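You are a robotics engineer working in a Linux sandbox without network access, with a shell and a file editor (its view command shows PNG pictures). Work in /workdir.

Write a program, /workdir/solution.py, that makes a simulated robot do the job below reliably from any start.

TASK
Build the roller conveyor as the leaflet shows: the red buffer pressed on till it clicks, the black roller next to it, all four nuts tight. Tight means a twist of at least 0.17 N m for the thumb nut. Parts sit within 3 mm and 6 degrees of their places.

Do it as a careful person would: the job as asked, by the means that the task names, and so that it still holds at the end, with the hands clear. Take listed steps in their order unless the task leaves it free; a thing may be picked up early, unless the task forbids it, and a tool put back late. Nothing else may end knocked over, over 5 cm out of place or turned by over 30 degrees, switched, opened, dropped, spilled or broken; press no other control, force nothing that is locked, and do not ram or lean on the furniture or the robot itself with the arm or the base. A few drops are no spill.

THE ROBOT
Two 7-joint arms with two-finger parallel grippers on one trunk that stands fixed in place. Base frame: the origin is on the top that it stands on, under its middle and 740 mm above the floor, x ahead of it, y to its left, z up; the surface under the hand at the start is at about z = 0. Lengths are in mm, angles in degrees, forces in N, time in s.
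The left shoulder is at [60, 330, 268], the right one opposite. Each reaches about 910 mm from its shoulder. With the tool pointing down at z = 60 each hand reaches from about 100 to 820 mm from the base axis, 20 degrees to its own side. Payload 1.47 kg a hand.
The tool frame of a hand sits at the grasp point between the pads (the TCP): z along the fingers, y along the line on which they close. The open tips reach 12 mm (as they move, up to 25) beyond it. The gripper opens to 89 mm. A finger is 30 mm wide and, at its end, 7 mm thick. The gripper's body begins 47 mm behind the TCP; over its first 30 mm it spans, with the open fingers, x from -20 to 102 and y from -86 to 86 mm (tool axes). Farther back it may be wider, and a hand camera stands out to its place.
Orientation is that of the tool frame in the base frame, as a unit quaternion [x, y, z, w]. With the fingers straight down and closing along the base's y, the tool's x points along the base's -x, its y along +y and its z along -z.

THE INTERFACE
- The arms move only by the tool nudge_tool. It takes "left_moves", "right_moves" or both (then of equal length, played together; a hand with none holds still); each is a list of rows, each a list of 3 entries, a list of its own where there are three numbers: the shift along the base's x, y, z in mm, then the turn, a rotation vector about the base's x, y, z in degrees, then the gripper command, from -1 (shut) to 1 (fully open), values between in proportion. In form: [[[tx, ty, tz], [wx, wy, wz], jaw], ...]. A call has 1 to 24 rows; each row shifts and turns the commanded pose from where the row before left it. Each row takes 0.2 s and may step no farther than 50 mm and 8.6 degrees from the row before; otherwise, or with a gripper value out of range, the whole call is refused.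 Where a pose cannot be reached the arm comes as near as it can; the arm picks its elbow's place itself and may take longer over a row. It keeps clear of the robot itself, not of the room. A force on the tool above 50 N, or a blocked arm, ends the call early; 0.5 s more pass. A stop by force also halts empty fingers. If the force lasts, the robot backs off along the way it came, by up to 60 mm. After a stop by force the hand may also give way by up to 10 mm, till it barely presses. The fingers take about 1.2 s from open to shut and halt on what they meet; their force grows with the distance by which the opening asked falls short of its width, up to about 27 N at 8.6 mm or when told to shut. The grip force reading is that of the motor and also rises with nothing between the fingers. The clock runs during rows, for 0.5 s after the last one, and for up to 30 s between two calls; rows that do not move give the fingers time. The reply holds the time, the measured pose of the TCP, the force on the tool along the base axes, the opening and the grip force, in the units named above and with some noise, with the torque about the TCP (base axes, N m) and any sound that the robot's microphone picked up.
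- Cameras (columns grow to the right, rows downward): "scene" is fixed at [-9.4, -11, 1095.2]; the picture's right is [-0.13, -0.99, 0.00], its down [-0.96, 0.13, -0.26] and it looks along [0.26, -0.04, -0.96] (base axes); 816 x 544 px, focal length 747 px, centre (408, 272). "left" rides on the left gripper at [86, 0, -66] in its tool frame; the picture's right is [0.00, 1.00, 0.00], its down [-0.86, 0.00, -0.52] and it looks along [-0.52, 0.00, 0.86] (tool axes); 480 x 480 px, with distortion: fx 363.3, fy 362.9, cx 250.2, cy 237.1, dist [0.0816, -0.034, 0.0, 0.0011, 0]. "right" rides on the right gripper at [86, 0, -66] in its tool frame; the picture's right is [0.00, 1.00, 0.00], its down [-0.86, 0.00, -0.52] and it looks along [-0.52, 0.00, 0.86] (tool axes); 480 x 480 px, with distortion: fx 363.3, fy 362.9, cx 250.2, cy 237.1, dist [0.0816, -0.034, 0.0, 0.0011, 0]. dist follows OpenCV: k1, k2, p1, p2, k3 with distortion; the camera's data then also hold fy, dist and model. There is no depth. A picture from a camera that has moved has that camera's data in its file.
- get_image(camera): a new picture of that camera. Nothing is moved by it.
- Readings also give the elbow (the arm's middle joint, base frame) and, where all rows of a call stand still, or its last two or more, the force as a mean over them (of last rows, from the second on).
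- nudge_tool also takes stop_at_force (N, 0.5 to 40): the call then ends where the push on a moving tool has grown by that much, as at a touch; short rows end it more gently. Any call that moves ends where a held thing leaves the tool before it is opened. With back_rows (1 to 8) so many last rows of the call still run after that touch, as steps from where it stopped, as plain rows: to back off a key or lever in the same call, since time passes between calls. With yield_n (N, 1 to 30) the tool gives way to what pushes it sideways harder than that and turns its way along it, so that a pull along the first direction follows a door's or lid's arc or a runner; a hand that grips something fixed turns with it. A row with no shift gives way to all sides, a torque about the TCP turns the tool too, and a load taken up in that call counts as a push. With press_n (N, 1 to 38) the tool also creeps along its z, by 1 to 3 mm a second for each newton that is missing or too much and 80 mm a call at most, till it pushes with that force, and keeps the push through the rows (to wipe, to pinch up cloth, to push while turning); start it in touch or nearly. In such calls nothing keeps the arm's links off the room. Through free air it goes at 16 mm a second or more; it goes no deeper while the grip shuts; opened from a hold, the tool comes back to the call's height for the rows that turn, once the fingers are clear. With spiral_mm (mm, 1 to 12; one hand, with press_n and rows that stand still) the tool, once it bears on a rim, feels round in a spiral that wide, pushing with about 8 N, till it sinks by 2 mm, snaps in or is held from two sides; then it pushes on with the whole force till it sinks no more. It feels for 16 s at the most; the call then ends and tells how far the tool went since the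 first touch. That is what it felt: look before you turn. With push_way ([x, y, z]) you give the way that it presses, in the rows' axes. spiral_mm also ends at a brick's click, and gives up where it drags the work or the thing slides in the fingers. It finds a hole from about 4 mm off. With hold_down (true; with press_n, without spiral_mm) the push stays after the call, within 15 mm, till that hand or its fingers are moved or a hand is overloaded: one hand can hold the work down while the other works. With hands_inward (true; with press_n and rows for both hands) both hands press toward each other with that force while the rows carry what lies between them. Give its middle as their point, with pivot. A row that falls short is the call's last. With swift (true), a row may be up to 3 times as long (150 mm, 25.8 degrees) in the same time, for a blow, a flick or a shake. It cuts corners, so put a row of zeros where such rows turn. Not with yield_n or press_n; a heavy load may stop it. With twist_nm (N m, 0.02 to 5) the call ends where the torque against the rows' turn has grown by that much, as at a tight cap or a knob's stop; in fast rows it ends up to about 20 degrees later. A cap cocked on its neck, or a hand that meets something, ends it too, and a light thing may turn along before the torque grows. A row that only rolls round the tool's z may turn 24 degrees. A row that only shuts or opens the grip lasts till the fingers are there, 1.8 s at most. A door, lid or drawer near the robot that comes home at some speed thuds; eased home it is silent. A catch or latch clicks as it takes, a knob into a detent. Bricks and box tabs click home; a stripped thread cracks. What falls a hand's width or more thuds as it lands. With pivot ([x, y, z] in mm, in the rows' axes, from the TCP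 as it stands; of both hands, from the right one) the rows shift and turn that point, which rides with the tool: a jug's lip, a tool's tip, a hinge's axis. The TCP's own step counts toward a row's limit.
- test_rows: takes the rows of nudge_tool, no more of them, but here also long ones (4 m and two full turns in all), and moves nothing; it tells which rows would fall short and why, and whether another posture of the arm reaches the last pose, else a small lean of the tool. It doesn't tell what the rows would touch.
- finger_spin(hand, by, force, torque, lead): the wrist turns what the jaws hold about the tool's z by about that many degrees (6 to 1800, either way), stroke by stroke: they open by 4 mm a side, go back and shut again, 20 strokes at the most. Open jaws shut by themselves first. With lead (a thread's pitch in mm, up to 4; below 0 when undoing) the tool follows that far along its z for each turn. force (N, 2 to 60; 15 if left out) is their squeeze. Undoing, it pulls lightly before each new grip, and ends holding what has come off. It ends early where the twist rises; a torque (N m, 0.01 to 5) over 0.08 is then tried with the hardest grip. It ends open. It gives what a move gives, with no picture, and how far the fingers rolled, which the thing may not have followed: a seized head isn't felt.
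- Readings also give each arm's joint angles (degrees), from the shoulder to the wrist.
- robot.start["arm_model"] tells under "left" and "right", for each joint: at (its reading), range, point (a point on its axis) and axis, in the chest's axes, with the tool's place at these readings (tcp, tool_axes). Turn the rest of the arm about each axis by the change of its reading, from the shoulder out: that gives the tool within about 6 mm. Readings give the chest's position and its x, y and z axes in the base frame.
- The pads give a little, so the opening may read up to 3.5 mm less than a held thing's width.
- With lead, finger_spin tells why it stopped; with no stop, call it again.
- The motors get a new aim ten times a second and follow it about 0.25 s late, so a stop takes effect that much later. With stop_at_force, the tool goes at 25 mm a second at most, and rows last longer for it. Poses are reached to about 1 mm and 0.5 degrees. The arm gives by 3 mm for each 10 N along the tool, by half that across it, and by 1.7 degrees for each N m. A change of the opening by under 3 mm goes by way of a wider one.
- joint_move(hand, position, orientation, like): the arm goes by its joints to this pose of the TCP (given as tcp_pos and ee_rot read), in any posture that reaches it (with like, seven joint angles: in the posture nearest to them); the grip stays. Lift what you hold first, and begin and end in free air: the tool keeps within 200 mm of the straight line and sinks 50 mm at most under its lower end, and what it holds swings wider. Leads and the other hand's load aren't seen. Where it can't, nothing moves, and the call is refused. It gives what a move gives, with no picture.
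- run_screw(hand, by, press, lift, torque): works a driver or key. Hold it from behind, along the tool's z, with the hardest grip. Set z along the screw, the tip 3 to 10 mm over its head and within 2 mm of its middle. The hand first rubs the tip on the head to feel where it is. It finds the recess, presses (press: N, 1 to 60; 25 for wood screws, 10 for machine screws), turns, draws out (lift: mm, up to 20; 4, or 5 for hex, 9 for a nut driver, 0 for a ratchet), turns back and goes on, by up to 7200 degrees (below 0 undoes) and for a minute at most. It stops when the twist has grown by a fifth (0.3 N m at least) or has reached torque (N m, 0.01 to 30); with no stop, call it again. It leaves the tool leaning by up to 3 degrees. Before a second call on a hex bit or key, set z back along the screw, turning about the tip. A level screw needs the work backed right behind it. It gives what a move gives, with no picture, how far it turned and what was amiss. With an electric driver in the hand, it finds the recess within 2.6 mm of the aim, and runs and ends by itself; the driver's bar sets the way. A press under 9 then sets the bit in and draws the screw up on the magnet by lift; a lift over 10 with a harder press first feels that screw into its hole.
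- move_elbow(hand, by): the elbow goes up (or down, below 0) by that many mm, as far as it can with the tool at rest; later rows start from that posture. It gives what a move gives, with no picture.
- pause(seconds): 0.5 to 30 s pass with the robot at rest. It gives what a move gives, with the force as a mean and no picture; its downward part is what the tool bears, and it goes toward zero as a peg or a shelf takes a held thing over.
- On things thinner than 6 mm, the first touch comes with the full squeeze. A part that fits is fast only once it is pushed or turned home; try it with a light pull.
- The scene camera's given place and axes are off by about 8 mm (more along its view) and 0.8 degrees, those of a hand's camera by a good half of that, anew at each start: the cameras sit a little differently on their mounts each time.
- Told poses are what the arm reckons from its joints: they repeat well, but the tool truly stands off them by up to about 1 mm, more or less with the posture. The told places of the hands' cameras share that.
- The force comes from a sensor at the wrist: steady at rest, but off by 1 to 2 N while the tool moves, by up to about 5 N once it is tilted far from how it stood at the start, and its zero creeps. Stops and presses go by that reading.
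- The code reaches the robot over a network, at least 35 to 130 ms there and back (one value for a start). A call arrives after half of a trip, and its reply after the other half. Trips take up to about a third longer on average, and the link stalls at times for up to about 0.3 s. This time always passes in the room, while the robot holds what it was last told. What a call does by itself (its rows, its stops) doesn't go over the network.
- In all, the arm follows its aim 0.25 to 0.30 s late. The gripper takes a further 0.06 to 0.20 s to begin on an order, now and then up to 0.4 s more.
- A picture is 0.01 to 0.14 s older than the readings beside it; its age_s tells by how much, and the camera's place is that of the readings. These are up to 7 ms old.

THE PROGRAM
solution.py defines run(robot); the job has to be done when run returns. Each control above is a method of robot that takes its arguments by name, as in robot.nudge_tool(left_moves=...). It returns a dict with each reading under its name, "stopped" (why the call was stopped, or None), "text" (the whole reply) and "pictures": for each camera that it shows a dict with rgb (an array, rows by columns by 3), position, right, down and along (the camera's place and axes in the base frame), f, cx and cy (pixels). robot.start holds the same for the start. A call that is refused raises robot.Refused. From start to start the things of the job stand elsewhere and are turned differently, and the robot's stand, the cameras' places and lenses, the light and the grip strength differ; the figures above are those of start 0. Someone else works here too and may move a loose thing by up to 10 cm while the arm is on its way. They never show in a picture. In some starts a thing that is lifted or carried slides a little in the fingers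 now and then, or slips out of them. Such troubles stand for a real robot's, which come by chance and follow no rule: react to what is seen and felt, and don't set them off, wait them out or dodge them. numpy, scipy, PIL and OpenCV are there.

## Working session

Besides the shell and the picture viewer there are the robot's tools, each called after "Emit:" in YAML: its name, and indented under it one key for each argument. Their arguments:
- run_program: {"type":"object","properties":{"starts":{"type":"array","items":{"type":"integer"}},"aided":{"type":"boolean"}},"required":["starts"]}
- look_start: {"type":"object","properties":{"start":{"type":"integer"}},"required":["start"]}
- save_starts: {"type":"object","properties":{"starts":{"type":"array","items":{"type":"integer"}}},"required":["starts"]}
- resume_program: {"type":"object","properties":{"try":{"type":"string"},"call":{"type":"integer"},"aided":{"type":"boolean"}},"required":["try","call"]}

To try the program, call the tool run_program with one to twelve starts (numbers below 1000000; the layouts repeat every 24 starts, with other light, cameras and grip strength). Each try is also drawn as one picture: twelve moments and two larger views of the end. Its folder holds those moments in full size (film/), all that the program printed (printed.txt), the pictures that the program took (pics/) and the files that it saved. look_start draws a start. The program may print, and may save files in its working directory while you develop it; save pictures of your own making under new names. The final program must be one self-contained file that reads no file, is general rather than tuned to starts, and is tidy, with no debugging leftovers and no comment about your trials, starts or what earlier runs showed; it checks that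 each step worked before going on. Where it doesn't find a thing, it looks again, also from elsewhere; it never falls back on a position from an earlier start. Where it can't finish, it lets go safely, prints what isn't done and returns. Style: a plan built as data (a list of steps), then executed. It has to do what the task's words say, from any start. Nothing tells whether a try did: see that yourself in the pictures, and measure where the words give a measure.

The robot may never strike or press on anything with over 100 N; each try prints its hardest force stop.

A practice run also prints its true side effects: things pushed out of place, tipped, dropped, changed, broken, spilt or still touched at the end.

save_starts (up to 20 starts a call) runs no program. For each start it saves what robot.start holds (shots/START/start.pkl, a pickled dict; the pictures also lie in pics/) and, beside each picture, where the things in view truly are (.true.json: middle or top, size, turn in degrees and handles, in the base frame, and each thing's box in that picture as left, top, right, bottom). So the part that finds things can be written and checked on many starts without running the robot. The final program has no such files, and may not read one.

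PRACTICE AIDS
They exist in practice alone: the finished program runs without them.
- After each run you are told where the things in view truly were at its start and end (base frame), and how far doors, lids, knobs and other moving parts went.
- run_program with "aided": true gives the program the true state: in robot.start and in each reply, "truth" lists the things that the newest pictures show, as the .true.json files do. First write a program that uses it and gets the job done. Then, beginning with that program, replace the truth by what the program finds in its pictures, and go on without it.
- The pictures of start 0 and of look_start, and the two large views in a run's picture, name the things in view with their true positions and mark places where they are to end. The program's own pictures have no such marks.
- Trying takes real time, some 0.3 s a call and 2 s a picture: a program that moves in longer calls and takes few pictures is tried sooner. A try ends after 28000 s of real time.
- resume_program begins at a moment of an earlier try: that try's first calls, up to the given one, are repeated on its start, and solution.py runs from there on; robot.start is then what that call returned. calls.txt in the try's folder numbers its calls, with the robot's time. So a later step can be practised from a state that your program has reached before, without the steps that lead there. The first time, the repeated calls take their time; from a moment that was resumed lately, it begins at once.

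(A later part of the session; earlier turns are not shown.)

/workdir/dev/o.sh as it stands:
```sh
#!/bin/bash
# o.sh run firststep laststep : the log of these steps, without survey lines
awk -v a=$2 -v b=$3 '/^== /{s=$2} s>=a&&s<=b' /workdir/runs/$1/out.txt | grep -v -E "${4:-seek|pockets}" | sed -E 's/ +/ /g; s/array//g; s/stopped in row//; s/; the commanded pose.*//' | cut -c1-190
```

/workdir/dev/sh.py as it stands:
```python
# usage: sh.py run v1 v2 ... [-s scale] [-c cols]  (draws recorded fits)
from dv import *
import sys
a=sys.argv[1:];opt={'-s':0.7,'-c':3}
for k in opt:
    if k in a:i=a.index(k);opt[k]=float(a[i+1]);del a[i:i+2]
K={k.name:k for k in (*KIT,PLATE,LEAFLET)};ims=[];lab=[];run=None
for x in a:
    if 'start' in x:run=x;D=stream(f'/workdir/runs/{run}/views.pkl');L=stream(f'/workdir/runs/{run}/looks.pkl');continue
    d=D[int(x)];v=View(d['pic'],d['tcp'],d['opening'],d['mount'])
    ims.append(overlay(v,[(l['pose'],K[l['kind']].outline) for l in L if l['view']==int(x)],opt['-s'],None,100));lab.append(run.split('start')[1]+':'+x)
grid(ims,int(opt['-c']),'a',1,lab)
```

View /workdir/view/a.png

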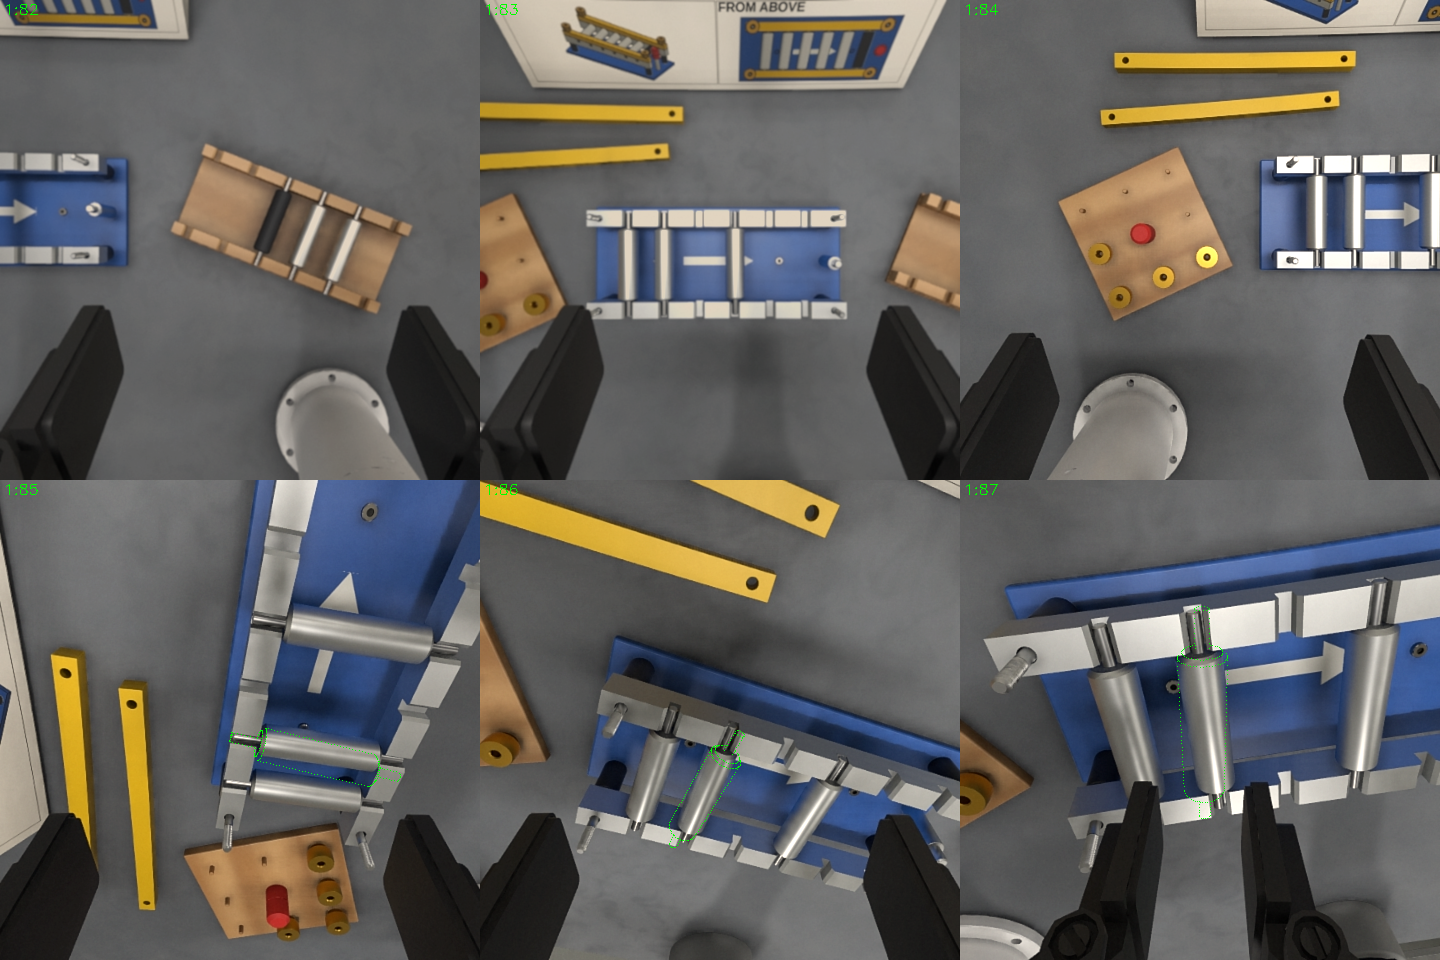

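```bash
cd /workdir; for s in 2 8 11; do echo "#### $s"; grep -E "INJECT|TRACES|IDENT|SET DOWN|PASSED|STOP|SLID|!!!|^== " runs/019_start$s/out.txt | sed -E 's/ +/ /g; s/array//g; s/; the commanded pose is now the measured//' | cut -c1-150 | awk '/== 4 /{p=1} p' | grep -v -E "^== (28|29|30|31)|Not done" | sed -E 's/ call [0-9]+ clock.*//' ; done | grep -v TRACES
```

```text
#### 2
== 4 leg sleeve 1 of 4
 INJECT leg sleeve 7 9 [347.3 163. 136.1 104.95]
== 5 leg sleeve 2 of 4
 INJECT leg sleeve 13 17 [347.2 -71.8 136.1 104.79]
!!! leg sleeve 2 of 4: the leg sleeve has fallen
 IDENT leg sleeve [23, 24] [348. -9. 23. -0.] -> ([347.7, -9.1, 23.0, 0.0], 'q', 0, 'tilt', 0.0, [0.96, 0.76, 1.0]) 3.8
== 6 leg sleeve 3 of 4
 INJECT leg sleeve 8 11 [255.3 164.2 136.9 105.11]
!!! leg sleeve 3 of 4: the leg sleeve has fallen
 IDENT leg sleeve [33, 34] [289. 215. 9. 37.] -> ([289.2, 214.4, 9.0, 37.2], 'q', 1, 'tilt', 0.0, [0.87, 1.0, 1.0]) 3.7
!!! leg sleeve 3 of 4: the left arm was stopped (stopped in row 13 (left hand): the force on the tool changed by as much as was asked; the commanded p
 IDENT leg sleeve [39, 40] [289. 215. 9. 37.] -> ([289.2, 214.2, 9.0, 37.2], 'q', 1, 'tilt', 0.0, [0.84, 1.0, 1.0]) 4.3
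 SET DOWN 0 [410. 360. 15. -90.] tool [409.6 426.7 42.6 90. ] [ 73. -79.5 -113. 118.3 -16.4 73.4 -111.2] 0.7
== 7 leg sleeve 4 of 4
== 8 side rail 1 of 2
 INJECT side rail 3 8 [385.8 45.2 150. -89.51]
!!! side rail 1 of 2: the side rail has fallen
 IDENT side rail [53, 54] [ 390. -143. 11. 90.] -> ([390.0, -143.4, 11.0, 89.8], 'q', 0, 'tilt', 0.0, [0.99, 0.86, 1.0]) 7.2
 IDENT side rail [55, 56] [463. -72. 11. 90.] -> ([462.9, -72.6, 11.0, 90.1], 'q', 0, 'tilt', 0.0, [0.99, 0.87, 1.0]) 7.9
== 9 side rail 2 of 2
 INJECT side rail 6 10 [255.4 85.3 128.2 -90.32]
!!! side rail 2 of 2: the side rail has fallen
 IDENT side rail [65, 66] [306. 4. 16. -74.] -> ([305.7, 3.8, 16.0, -73.7], 'q', 1, 'tilt', 0.0, [0.9, 0.9, 1.0]) 10.8
 STOP 274 stopped in row 15 (right hand): the held thing left the tool [321.5, 3.5, 178.9]
!!! side rail 2 of 2: the right arm was stopped (stopped in row 15 (right hand): the held thing left the tool one)
 IDENT side rail [71, 72] [299. 15. 16. 103.] -> ([299.3, 14.3, 16.0, 102.9], 'q', 1, 'tilt', 0.0, [0.95, 0.88, 1.0]) 8.9
 PASSED left 16.1
 SET DOWN 0 [450. -80. 11. -90.] tool [449.8 -20.3 77.5 90.16] [ 61.2 23.1 -20.4 114.9 11.2 43.9 -55.7] 0.3
== 10 steel roller 1 of 5
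 INJECT steel roller 10 15 [294.8 108.5 150.4 178.74]
!!! steel roller 1 of 5: the steel roller has fallen
 IDENT steel roller [82, 83] [348. -12. 65. 84.] -> ([347.8, -5.5, 63.9, 88.7], 'q', 0, 'tilt', 15.7, [0.39, 0.8, 1.0]) 7.4
!!! steel roller 1 of 5: the fingers missed the steel roller
 IDENT steel roller [88, 89] [257. -11. 65. 96.] -> ([258.7, -46.1, 66.3, 92.9], 'q', 0, 'tilt', 12.1, [0.28, 0.85, 1.0]) 5.6
!!! steel roller 1 of 5: the fingers missed the steel roller
 IDENT steel roller [94, 95] [348. 67. 65. 96.] -> ([346.1, 59.4, 62.5, 89.4], 'q', 0, 'tilt', 6.7, [0.36, 0.87, 1.0]) 6.7
!!! steel roller 1 of 5: the fingers missed the steel roller
 IDENT steel roller [100, 101] [254. 101. 65. 90.] -> 6.1
 IDENT steel roller [102, 103] [348. 22. 65. 84.] -> 7.1
 IDENT steel roller [104, 105] [348. 101. 65. 96.] -> ([348.7, 92.8, 64.1, 88.1], 'q', 0, 'tilt', 6.1, [0.26, 0.89, 1.0]) 7.2
!!! steel roller 1 of 5: the fingers missed the steel roller
 IDENT steel roller [110, 111] [348. -13. 65. 84.] -> ([349.4, 29.0, 65.6, 84.4], 'q', 0, 'tilt', 5.5, [0.32, 0.85, 1.0]) 8.2
!!! steel roller 1 of 5: the steel roller isn't where it was
#### 8
== 4 leg sleeve 1 of 4
== 5 leg sleeve 2 of 4
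== 6 leg sleeve 3 of 4
 INJECT leg sleeve 3 8 [272.4 214.9 149.1 105.27]
!!! leg sleeve 3 of 4: the leg sleeve has fallen
 IDENT leg sleeve [29, 30] [324. 309. 18. 126.] -> ([324.3, 308.4, 18.0, 126.0], 'q', 1, 'tilt', 0.0, [0.88, 0.93, 1.0]) 3.4
 IDENT black roller [31, 32] [ 299. -222. 15. 4.] -> ([298.9, -223.0, 17.8, 4.2], 'q', 0, 'tilt', 0.4, [0.77, 0.93, 1.0]) 4.0
 SET DOWN 0 [390. 340. 15. -90.] tool [390.4 407.2 42.1 89.82] [ 67.3 -84.6 -111.3 123.8 -22.9 73. -106.4] 0.2
== 7 leg sleeve 4 of 4
== 8 side rail 1 of 2
 INJECT side rail 8 12 [346.7 85.4 128.2 -89.84]
!!! side rail 1 of 2: the side rail has fallen
 IDENT side rail [45, 46] [381. -1. 8. -92.] -> ([380.9, -1.0, 8.0, -92.1], 'q', 1, 'tilt', 0.0, [0.98, 0.87, 0.99]) 12.5
 IDENT side rail [47, 48] [ 405. -153. 11. 92.] -> ([404.6, -153.8, 11.0, 91.7], 'q', 0, 'tilt', 0.0, [0.97, 0.83, 0.99]) 8.4
!!! side rail 1 of 2: the right arm was stopped (out of reach)
 IDENT side rail [53, 54] [381. -0. 8. -92.] -> ([380.9, -0.8, 8.0, -92.1], 'q', 1, 'tilt', 0.0, [0.98, 0.87, 0.99]) 7.7
 IDENT side rail [55, 56] [ 404. -153. 11. 92.] -> ([404.6, -153.6, 11.0, 91.7], 'q', 0, 'tilt', 0.0, [0.97, 0.84, 0.99]) 7.5
 SET DOWN 1 [190. 0. 8. -90.] tool [189.8 -0.4 86.5 -90. ] [ 74.8 -7.5 -6.5 151.6 -1.1 35.7 -20.8] 0.2
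== 9 side rail 2 of 2
 PASSED left 16.1
 SET DOWN 0 [450. -80. 11. 90.] tool [450.3 -21. 77.8 90. ] [ 165.7 -43. -115.5 111.8 -47.2 57. -16.9] 0.3
 INJECT side rail 6 10 [255.5 84.4 129.3 -89.84]
!!! side rail 2 of 2: the side rail has fallen
 IDENT side rail [67, 68] [303. 4. 16. -76.] -> ([303.6, 3.1, 23.5, -18.1], 'q', 1, 'tilt', 4.2, [0.96, 0.88, 1.0]) 8.3
 IDENT black roller [69, 70] [ 281. -224. 15. 4.] -> 2.7
 IDENT black roller [71, 72] [132. 327. 10. 92.] -> 3.0
!!! side rail 2 of 2: the left arm was stopped (out of reach)
 IDENT side rail [77, 78] [304. 4. 16. -76.] -> ([303.8, 3.3, 24.0, -6.0], 'q', 1, 'tilt', 3.8, [0.97, 0.89, 1.0]) 10.4
 PASSED left 16.1
 SET DOWN 0 [450. -80. 11. 90.] tool [450.4 -19.9 77.9 90.16] [ 93. 36.3 -56.8 113.1 38.9 51.9 -74.1] 0.3
== 10 steel roller 1 of 5
 INJECT steel roller 8 13 [ 304.9 -92.5 150. -177.94]
!!! steel roller 1 of 5: the steel roller has fallen
 IDENT steel roller [88, 89] [348. 23. 65. 84.] -> ([347.3, 24.6, 62.2, 88.3], 'q', 0, 'tilt', 9.9, [0.29, 0.86, 1.0]) 6.1
 SET DOWN 0 [450. -20. 9.7 90. ] tool [449.6 -20.1 101.1 89.84] [ 49.9 19.4 -8.4 114.3 3.7 46.6 -50.7] 0.3
!!! steel roller 1 of 5: the right arm was stopped (out of reach)
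 SET DOWN 0 [ 170. 80. 9.7 -120. ] tool [ 170.6 80.4 75.7 -119.74] [174.7 -79.3 -85.1 130.5 -78.5 86.9 65. ] 0.4
 IDENT steel roller [95, 96] [255. 101. 65. 90.] -> 7.2
 IDENT steel roller [97, 98] [256. 68. 65. 85.] -> ([253.6, 98.1, 62.6, 86.4], 'q', 0, 'tilt', 3.6, [0.32, 0.9, 1.0]) 6.9
!!! steel roller 1 of 5: the fingers missed the steel roller
 IDENT steel roller [103, 104] [255. 101. 65. 89.] -> ([256.9, 105.6, 62.9, 88.4], 'q', 0, 'tilt', 11.9, [0.21, 0.92, 1.0]) 7.8
!!! steel roller 1 of 5: the fingers missed the steel roller
 IDENT steel roller [109, 110] [255. 101. 65. 90.] -> 7.5
 IDENT steel roller [111, 112] [258. 69. 65. 84.] -> ([255.1, 97.6, 60.6, 84.8], 'q', 0, 'tilt', 3.7, [0.28, 0.88, 1.0]) 6.9
 STOP 490 stopped in row 1 (left hand): the held thing left the tool o [247.7, 73.4, 84.4]
!!! steel roller 1 of 5: the fingers missed the steel roller
 IDENT steel roller [117, 118] [257. 23. 65. 96.] -> ([254.3, 61.8, 65.0, 84.4], 'q', 0, 'tilt', 8.2, [0.26, 0.9, 1.0]) 7.6
!!! steel roller 1 of 5: the fingers missed the steel roller
#### 11
== 4 leg sleeve 1 of 4
 INJECT leg sleeve 5 10 [348.2 162.3 136.9 120.25]
!!! leg sleeve 1 of 4: the leg sleeve has fallen
 IDENT leg sleeve [21, 22] [293. 227. 15. -0.] -> ([293.7, 227.3, 15.0, 0.0], 'q', 0, 'tilt', 0.0, [0.95, 1.0, 1.0]) 4.8
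!!! leg sleeve 1 of 4: the leg sleeve isn't where it was
 IDENT leg sleeve [27, 28] [204. 196. 15. -0.] -> ([204.2, 196.7, 15.0, -0.0], 'q', 0, 'tilt', 0.0, [0.92, 0.98, 1.0]) 3.5
== 5 leg sleeve 2 of 4
== 6 leg sleeve 3 of 4
 INJECT leg sleeve 9 11 [255.1 163.2 136.4 119.9]
!!! leg sleeve 3 of 4: the leg sleeve has fallen
 IDENT leg sleeve [40, 41] [258. 180. 23. -0.] -> ([258.0, 180.3, 23.0, -0.0], 'q', 0, 'tilt', 0.0, [0.76, 0.81, 1.0]) 4.8
== 7 leg sleeve 4 of 4
 INJECT leg sleeve 16 20 [255.7 -72.3 136.1 134.82]
!!! leg sleeve 4 of 4: the leg sleeve has fallen
 IDENT leg sleeve [50, 51] [254. -7. 23. -0.] -> ([254.5, -6.5, 23.0, -0.0], 'q', 0, 'tilt', 0.0, [0.9, 0.88, 1.0]) 5.3
 v53 held [ 0.38 0. 21.9 ] -> [-1.71 0.07 24.08] [0. 1.57 0. ] [0.57 1. 1. ] 18.1 SLID
== 8 side rail 1 of 2
== 9 side rail 2 of 2
 INJECT side rail 10 14 [255.9 84.7 128. -90.08]
!!! side rail 2 of 2: the side rail has fallen
 IDENT side rail [63, 64] [ 300. 7. 16. -107.] -> ([300.1, 7.1, 16.0, -107.0], 'q', 1, 'tilt', 0.0, [0.87, 0.9, 1.0]) 14.4
 SET DOWN 1 [190. 40. 8. -90.] tool [190.4 19.5 86.1 -90.32] [119.1 -5.6 -50. 147.3 -7.5 37. -14.4] 0.2
 PASSED right 16.0
 SET DOWN 0 [ 410. -180. 11. -90.] tool [ 410.7 -239.8 78.3 -90. ] [ 97.3 -36.8 -84.9 146.4 -50.6 50.5 -38.5] 0.3
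== 10 steel roller 1 of 5
== 11 steel roller 2 of 5
== 12 steel roller 3 of 5
== 13 steel roller 4 of 5
 INJECT steel roller 6 11 [ 290.1 -1.2 150.2 -177.36]
!!! steel roller 4 of 5: the steel roller has fallen
 IDENT steel roller [84, 85] [257. 104. 65. 90.] -> ([301.2, 101.4, 64.9, 3.3], 'q', 0, 'tilt', 7.3, [0.52, 0.77, 1.0]) 5.8
!!! steel roller 4 of 5: the fingers missed the steel roller
 IDENT steel roller [90, 91] [346. 97. 65. 90.] -> ([347.4, 96.7, 62.2, 87.3], 'q', 0, 'tilt', 8.5, [0.38, 0.82, 1.0]) 4.5
!!! steel roller 4 of 5: the fingers missed the steel roller
 IDENT steel roller [96, 97] [347. 26. 65. 96.] -> ([302.8, 51.4, 66.6, 4.8], 'q', 0, 'tilt', 5.1, [0.35, 0.81, 1.0]) 6.7
!!! steel roller 4 of 5: the fingers missed the steel roller
 IDENT steel roller [102, 103] [ 238. -104. 10. 164.] -> ([238.0, -104.6, 9.7, 161.6], 'q', 0, 'tilt', 0.0, [0.53, 0.87, 1.0]) 5.6
!!! steel roller 4 of 5: the fingers can't get at the steel roller
 IDENT steel roller [107, 108] [346. 101. 65. 96.] -> ([306.9, 93.8, 62.3, 2.7], 'q', 0, 'tilt', 8.4, [0.36, 0.81, 1.0]) 6.7
!!! steel roller 4 of 5: the fingers can't get at the steel roller
```

```bash
cd /workdir; for s in 4 6; do echo "#### $s"; grep -E "INJECT|IDENT|SET DOWN|PASSED|STOP|SLID|!!!|^== |grasp" runs/019_start$s/out.txt | sed -E 's/ +/ /g; s/array//g; s/; the commanded pose is now the measured//' | cut -c1-150 | awk '/== 4 /{p=1} p' | grep -v -E "^== (28|29|30|31)|Not done" | sed -E 's/ call [0-9]+ clock.*//' | tail -9; done;  cd dev; python3 sh.py 019_start2 100 101 019_start11 102 103 -s 1.0 -c 2
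```

```text
#### 4
 IDENT leg sleeve [39, 40] [336. 313. 18. 176.] -> ([335.3, 312.7, 18.0, -3.1], 'q', 1, 'tilt', 0.0, [0.77, 0.93, 1.0]) 3.4
 grasp 1 ('left', 'leg sleeve', ([344.24, 312.26, 38.65, 176.88]), 'tilt', 20.0, 0.0) 0.0
!!! leg sleeve 3 of 4: the left arm was stopped (stopped in row 12 (left hand): the force on the tool changed by as much as was asked; the commanded p
 IDENT leg sleeve [45, 46] [336. 313. 18. 176.] -> ([335.4, 312.7, 18.0, -3.4], 'q', 1, 'tilt', 0.0, [0.75, 0.94, 1.0]) 3.7
 grasp 1 ('left', 'leg sleeve', ([344.35, 312.15, 38.65, 176.64]), 'tilt', 20.0, 0.0) 0.0
!!! leg sleeve 3 of 4: the left arm was stopped (stopped in row 12 (left hand): the force on the tool changed by as much as was asked; the commanded p
 IDENT leg sleeve [51, 52] [335. 313. 18. 176.] -> ([335.9, 312.8, 18.0, 176.7], 'q', 1, 'tilt', 0.0, [0.8, 0.94, 1.0]) 4.6
 grasp 1 ('left', 'leg sleeve', ([344.85, 312.24, 38.65, 176.66]), 'tilt', 20.0, 0.0) 0.0
!!! leg sleeve 3 of 4: the left arm was stopped (stopped in row 13 (left hand): the force on the tool changed by as much as was asked; the commanded p
#### 6
!!! leg sleeve 1 of 4: the fingers can't get at the leg sleeve
 IDENT leg sleeve [36, 37] [257. 189. 9. 39.] -> ([252.6, 188.9, 9.0, 39.0], 'q', 1, 'tilt', 0.0, [0.55, 0.85, 1.0]) 4.4
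 grasp 1 None 0.0
 grasp 280 None 2.4
!!! leg sleeve 1 of 4: the fingers can't get at the leg sleeve
 IDENT leg sleeve [41, 42] [257. 190. 9. 39.] -> ([252.6, 189.0, 9.0, 38.7], 'q', 1, 'tilt', 0.0, [0.49, 0.85, 1.0]) 5.0
 grasp 1 None 0.0
 grasp 280 None 3.4
!!! leg sleeve 1 of 4: the fingers can't get at the leg sleeve
```

View /workdir/view/a.png

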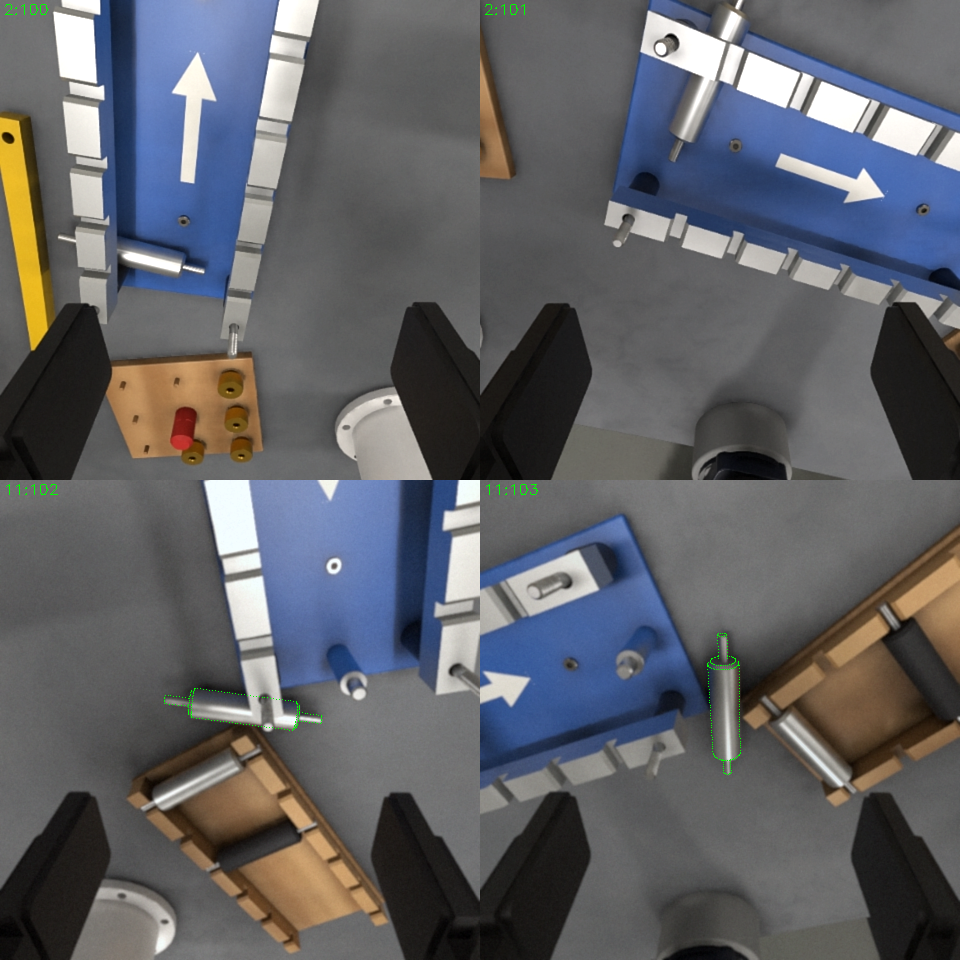

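```bash
cd /workdir; dev/o.sh 019_start8 8 9 "seek|TRACES|held|refit|lower" | cut -c1-170 | head -40; cd dev; python3 sh.py 019_start4 39 40 019_start6 36 37 019_start8 85 86 -s 1.0 -c 3
```

```text
== 8 side rail 1 of 2 call 155 clock 340.3 wall 528
 grasp 6 ('right', 'side rail', ([448.93, -74.38, 29. , -92.36]), 'tilt', 0.0, 0.0) 0.2
 hold [448.9 -75. 28.8 -92.27] 16.1
 INJECT side rail 8 12 [346.7 85.4 128.2 -89.84]
!!! side rail 1 of 2: the side rail has fallen
 recover2 call 168
 IDENT side rail [45, 46] [381. -1. 8. -92.] -> ([380.9, -1.0, 8.0, -92.1], 'q', 1, 'tilt', 0.0, [0.98, 0.87, 0.99]) 12.5
 IDENT side rail [47, 48] [ 405. -153. 11. 92.] -> ([404.6, -153.8, 11.0, 91.7], 'q', 0, 'tilt', 0.0, [0.97, 0.83, 0.99]) 8.4
!!! side rail 1 of 2: the right arm was stopped (out of reach)
 recover3 call 192
 IDENT side rail [53, 54] [381. -0. 8. -92.] -> ([380.9, -0.8, 8.0, -92.1], 'q', 1, 'tilt', 0.0, [0.98, 0.87, 0.99]) 7.7
 IDENT side rail [55, 56] [ 404. -153. 11. 92.] -> ([404.6, -153.6, 11.0, 91.7], 'q', 0, 'tilt', 0.0, [0.97, 0.84, 0.99]) 7.5
 surveyed3 call 213
 grasp 2 None 0.0
 grasp 1760 ('right', 'side rail', ([385.5 , -1.02, 34.1 , -92.09]), 'tilt', 10.0, 1.7) 5.0
 hold [385.2 -0.8 34.5 -92.21] 22.8
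 SET DOWN 1 [190. 0. 8. -90.] tool [189.8 -0.4 86.5 -90. ] [ 74.8 -7.5 -6.5 151.6 -1.1 35.7 -20.8] 0.2
 grasp 6 ('right', 'side rail', ([ 403.38, -113.67, 29. , -88.28]), 'tilt', 0.0, 0.0) 0.1
 hold [ 403.6 -113.1 28.9 -88.38] 16.1
== 9 side rail 2 of 2 call 243 clock 586.6 wall 874
 grasp 2 ('right', 'side rail', ([190. , 60. , 27.5, 90. ]), 'tilt', 0.0, 0.0) 0.0
 hold [190.9 60.1 27.4 90.16] 22.1
 PASSED left 16.1
 SET DOWN 0 [450. -80. 11. 90.] tool [450.3 -21. 77.8 90. ] [ 165.7 -43. -115.5 111.8 -47.2 57. -16.9] 0.3
 grasp 6 ('right', 'side rail', ([450., -40., 29., -90.]), 'tilt', 0.0, 0.0) 0.1
 hold [450.9 -40.4 29.2 -89.84] 16.1
 INJECT side rail 6 10 [255.5 84.4 129.3 -89.84]
!!! side rail 2 of 2: the side rail has fallen
 recover4 call 276
 IDENT side rail [67, 68] [303. 4. 16. -76.] -> ([303.6, 3.1, 23.5, -18.1], 'q', 1, 'tilt', 4.2, [0.96, 0.88, 1.0]) 8.3
 IDENT black roller [69, 70] [ 281. -224. 15. 4.] -> 2.7
 IDENT black roller [71, 72] [132. 327. 10. 92.] -> 3.0
!!! side rail 2 of 2: the left arm was stopped (out of reach)
 recover5 call 307
 IDENT side rail [77, 78] [304. 4. 16. -76.] -> ([303.8, 3.3, 24.0, -6.0], 'q', 1, 'tilt', 3.8, [0.97, 0.89, 1.0]) 10.4
 surveyed5 call 321
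 grasp 2 ('right', 'side rail', ([289.56, 62.74, 39.76, 103.85]), 'tilt', 3.8, 0.0) 0.0
 hold [289.4 62.3 39.7 103.85] 22.1
 PASSED left 16.1
 SET DOWN 0 [450. -80. 11. 90.] tool [450.4 -19.9 77.9 90.16] [ 93. 36.3 -56.8 113.1 38.9 51.9 -74.1] 0.3
```

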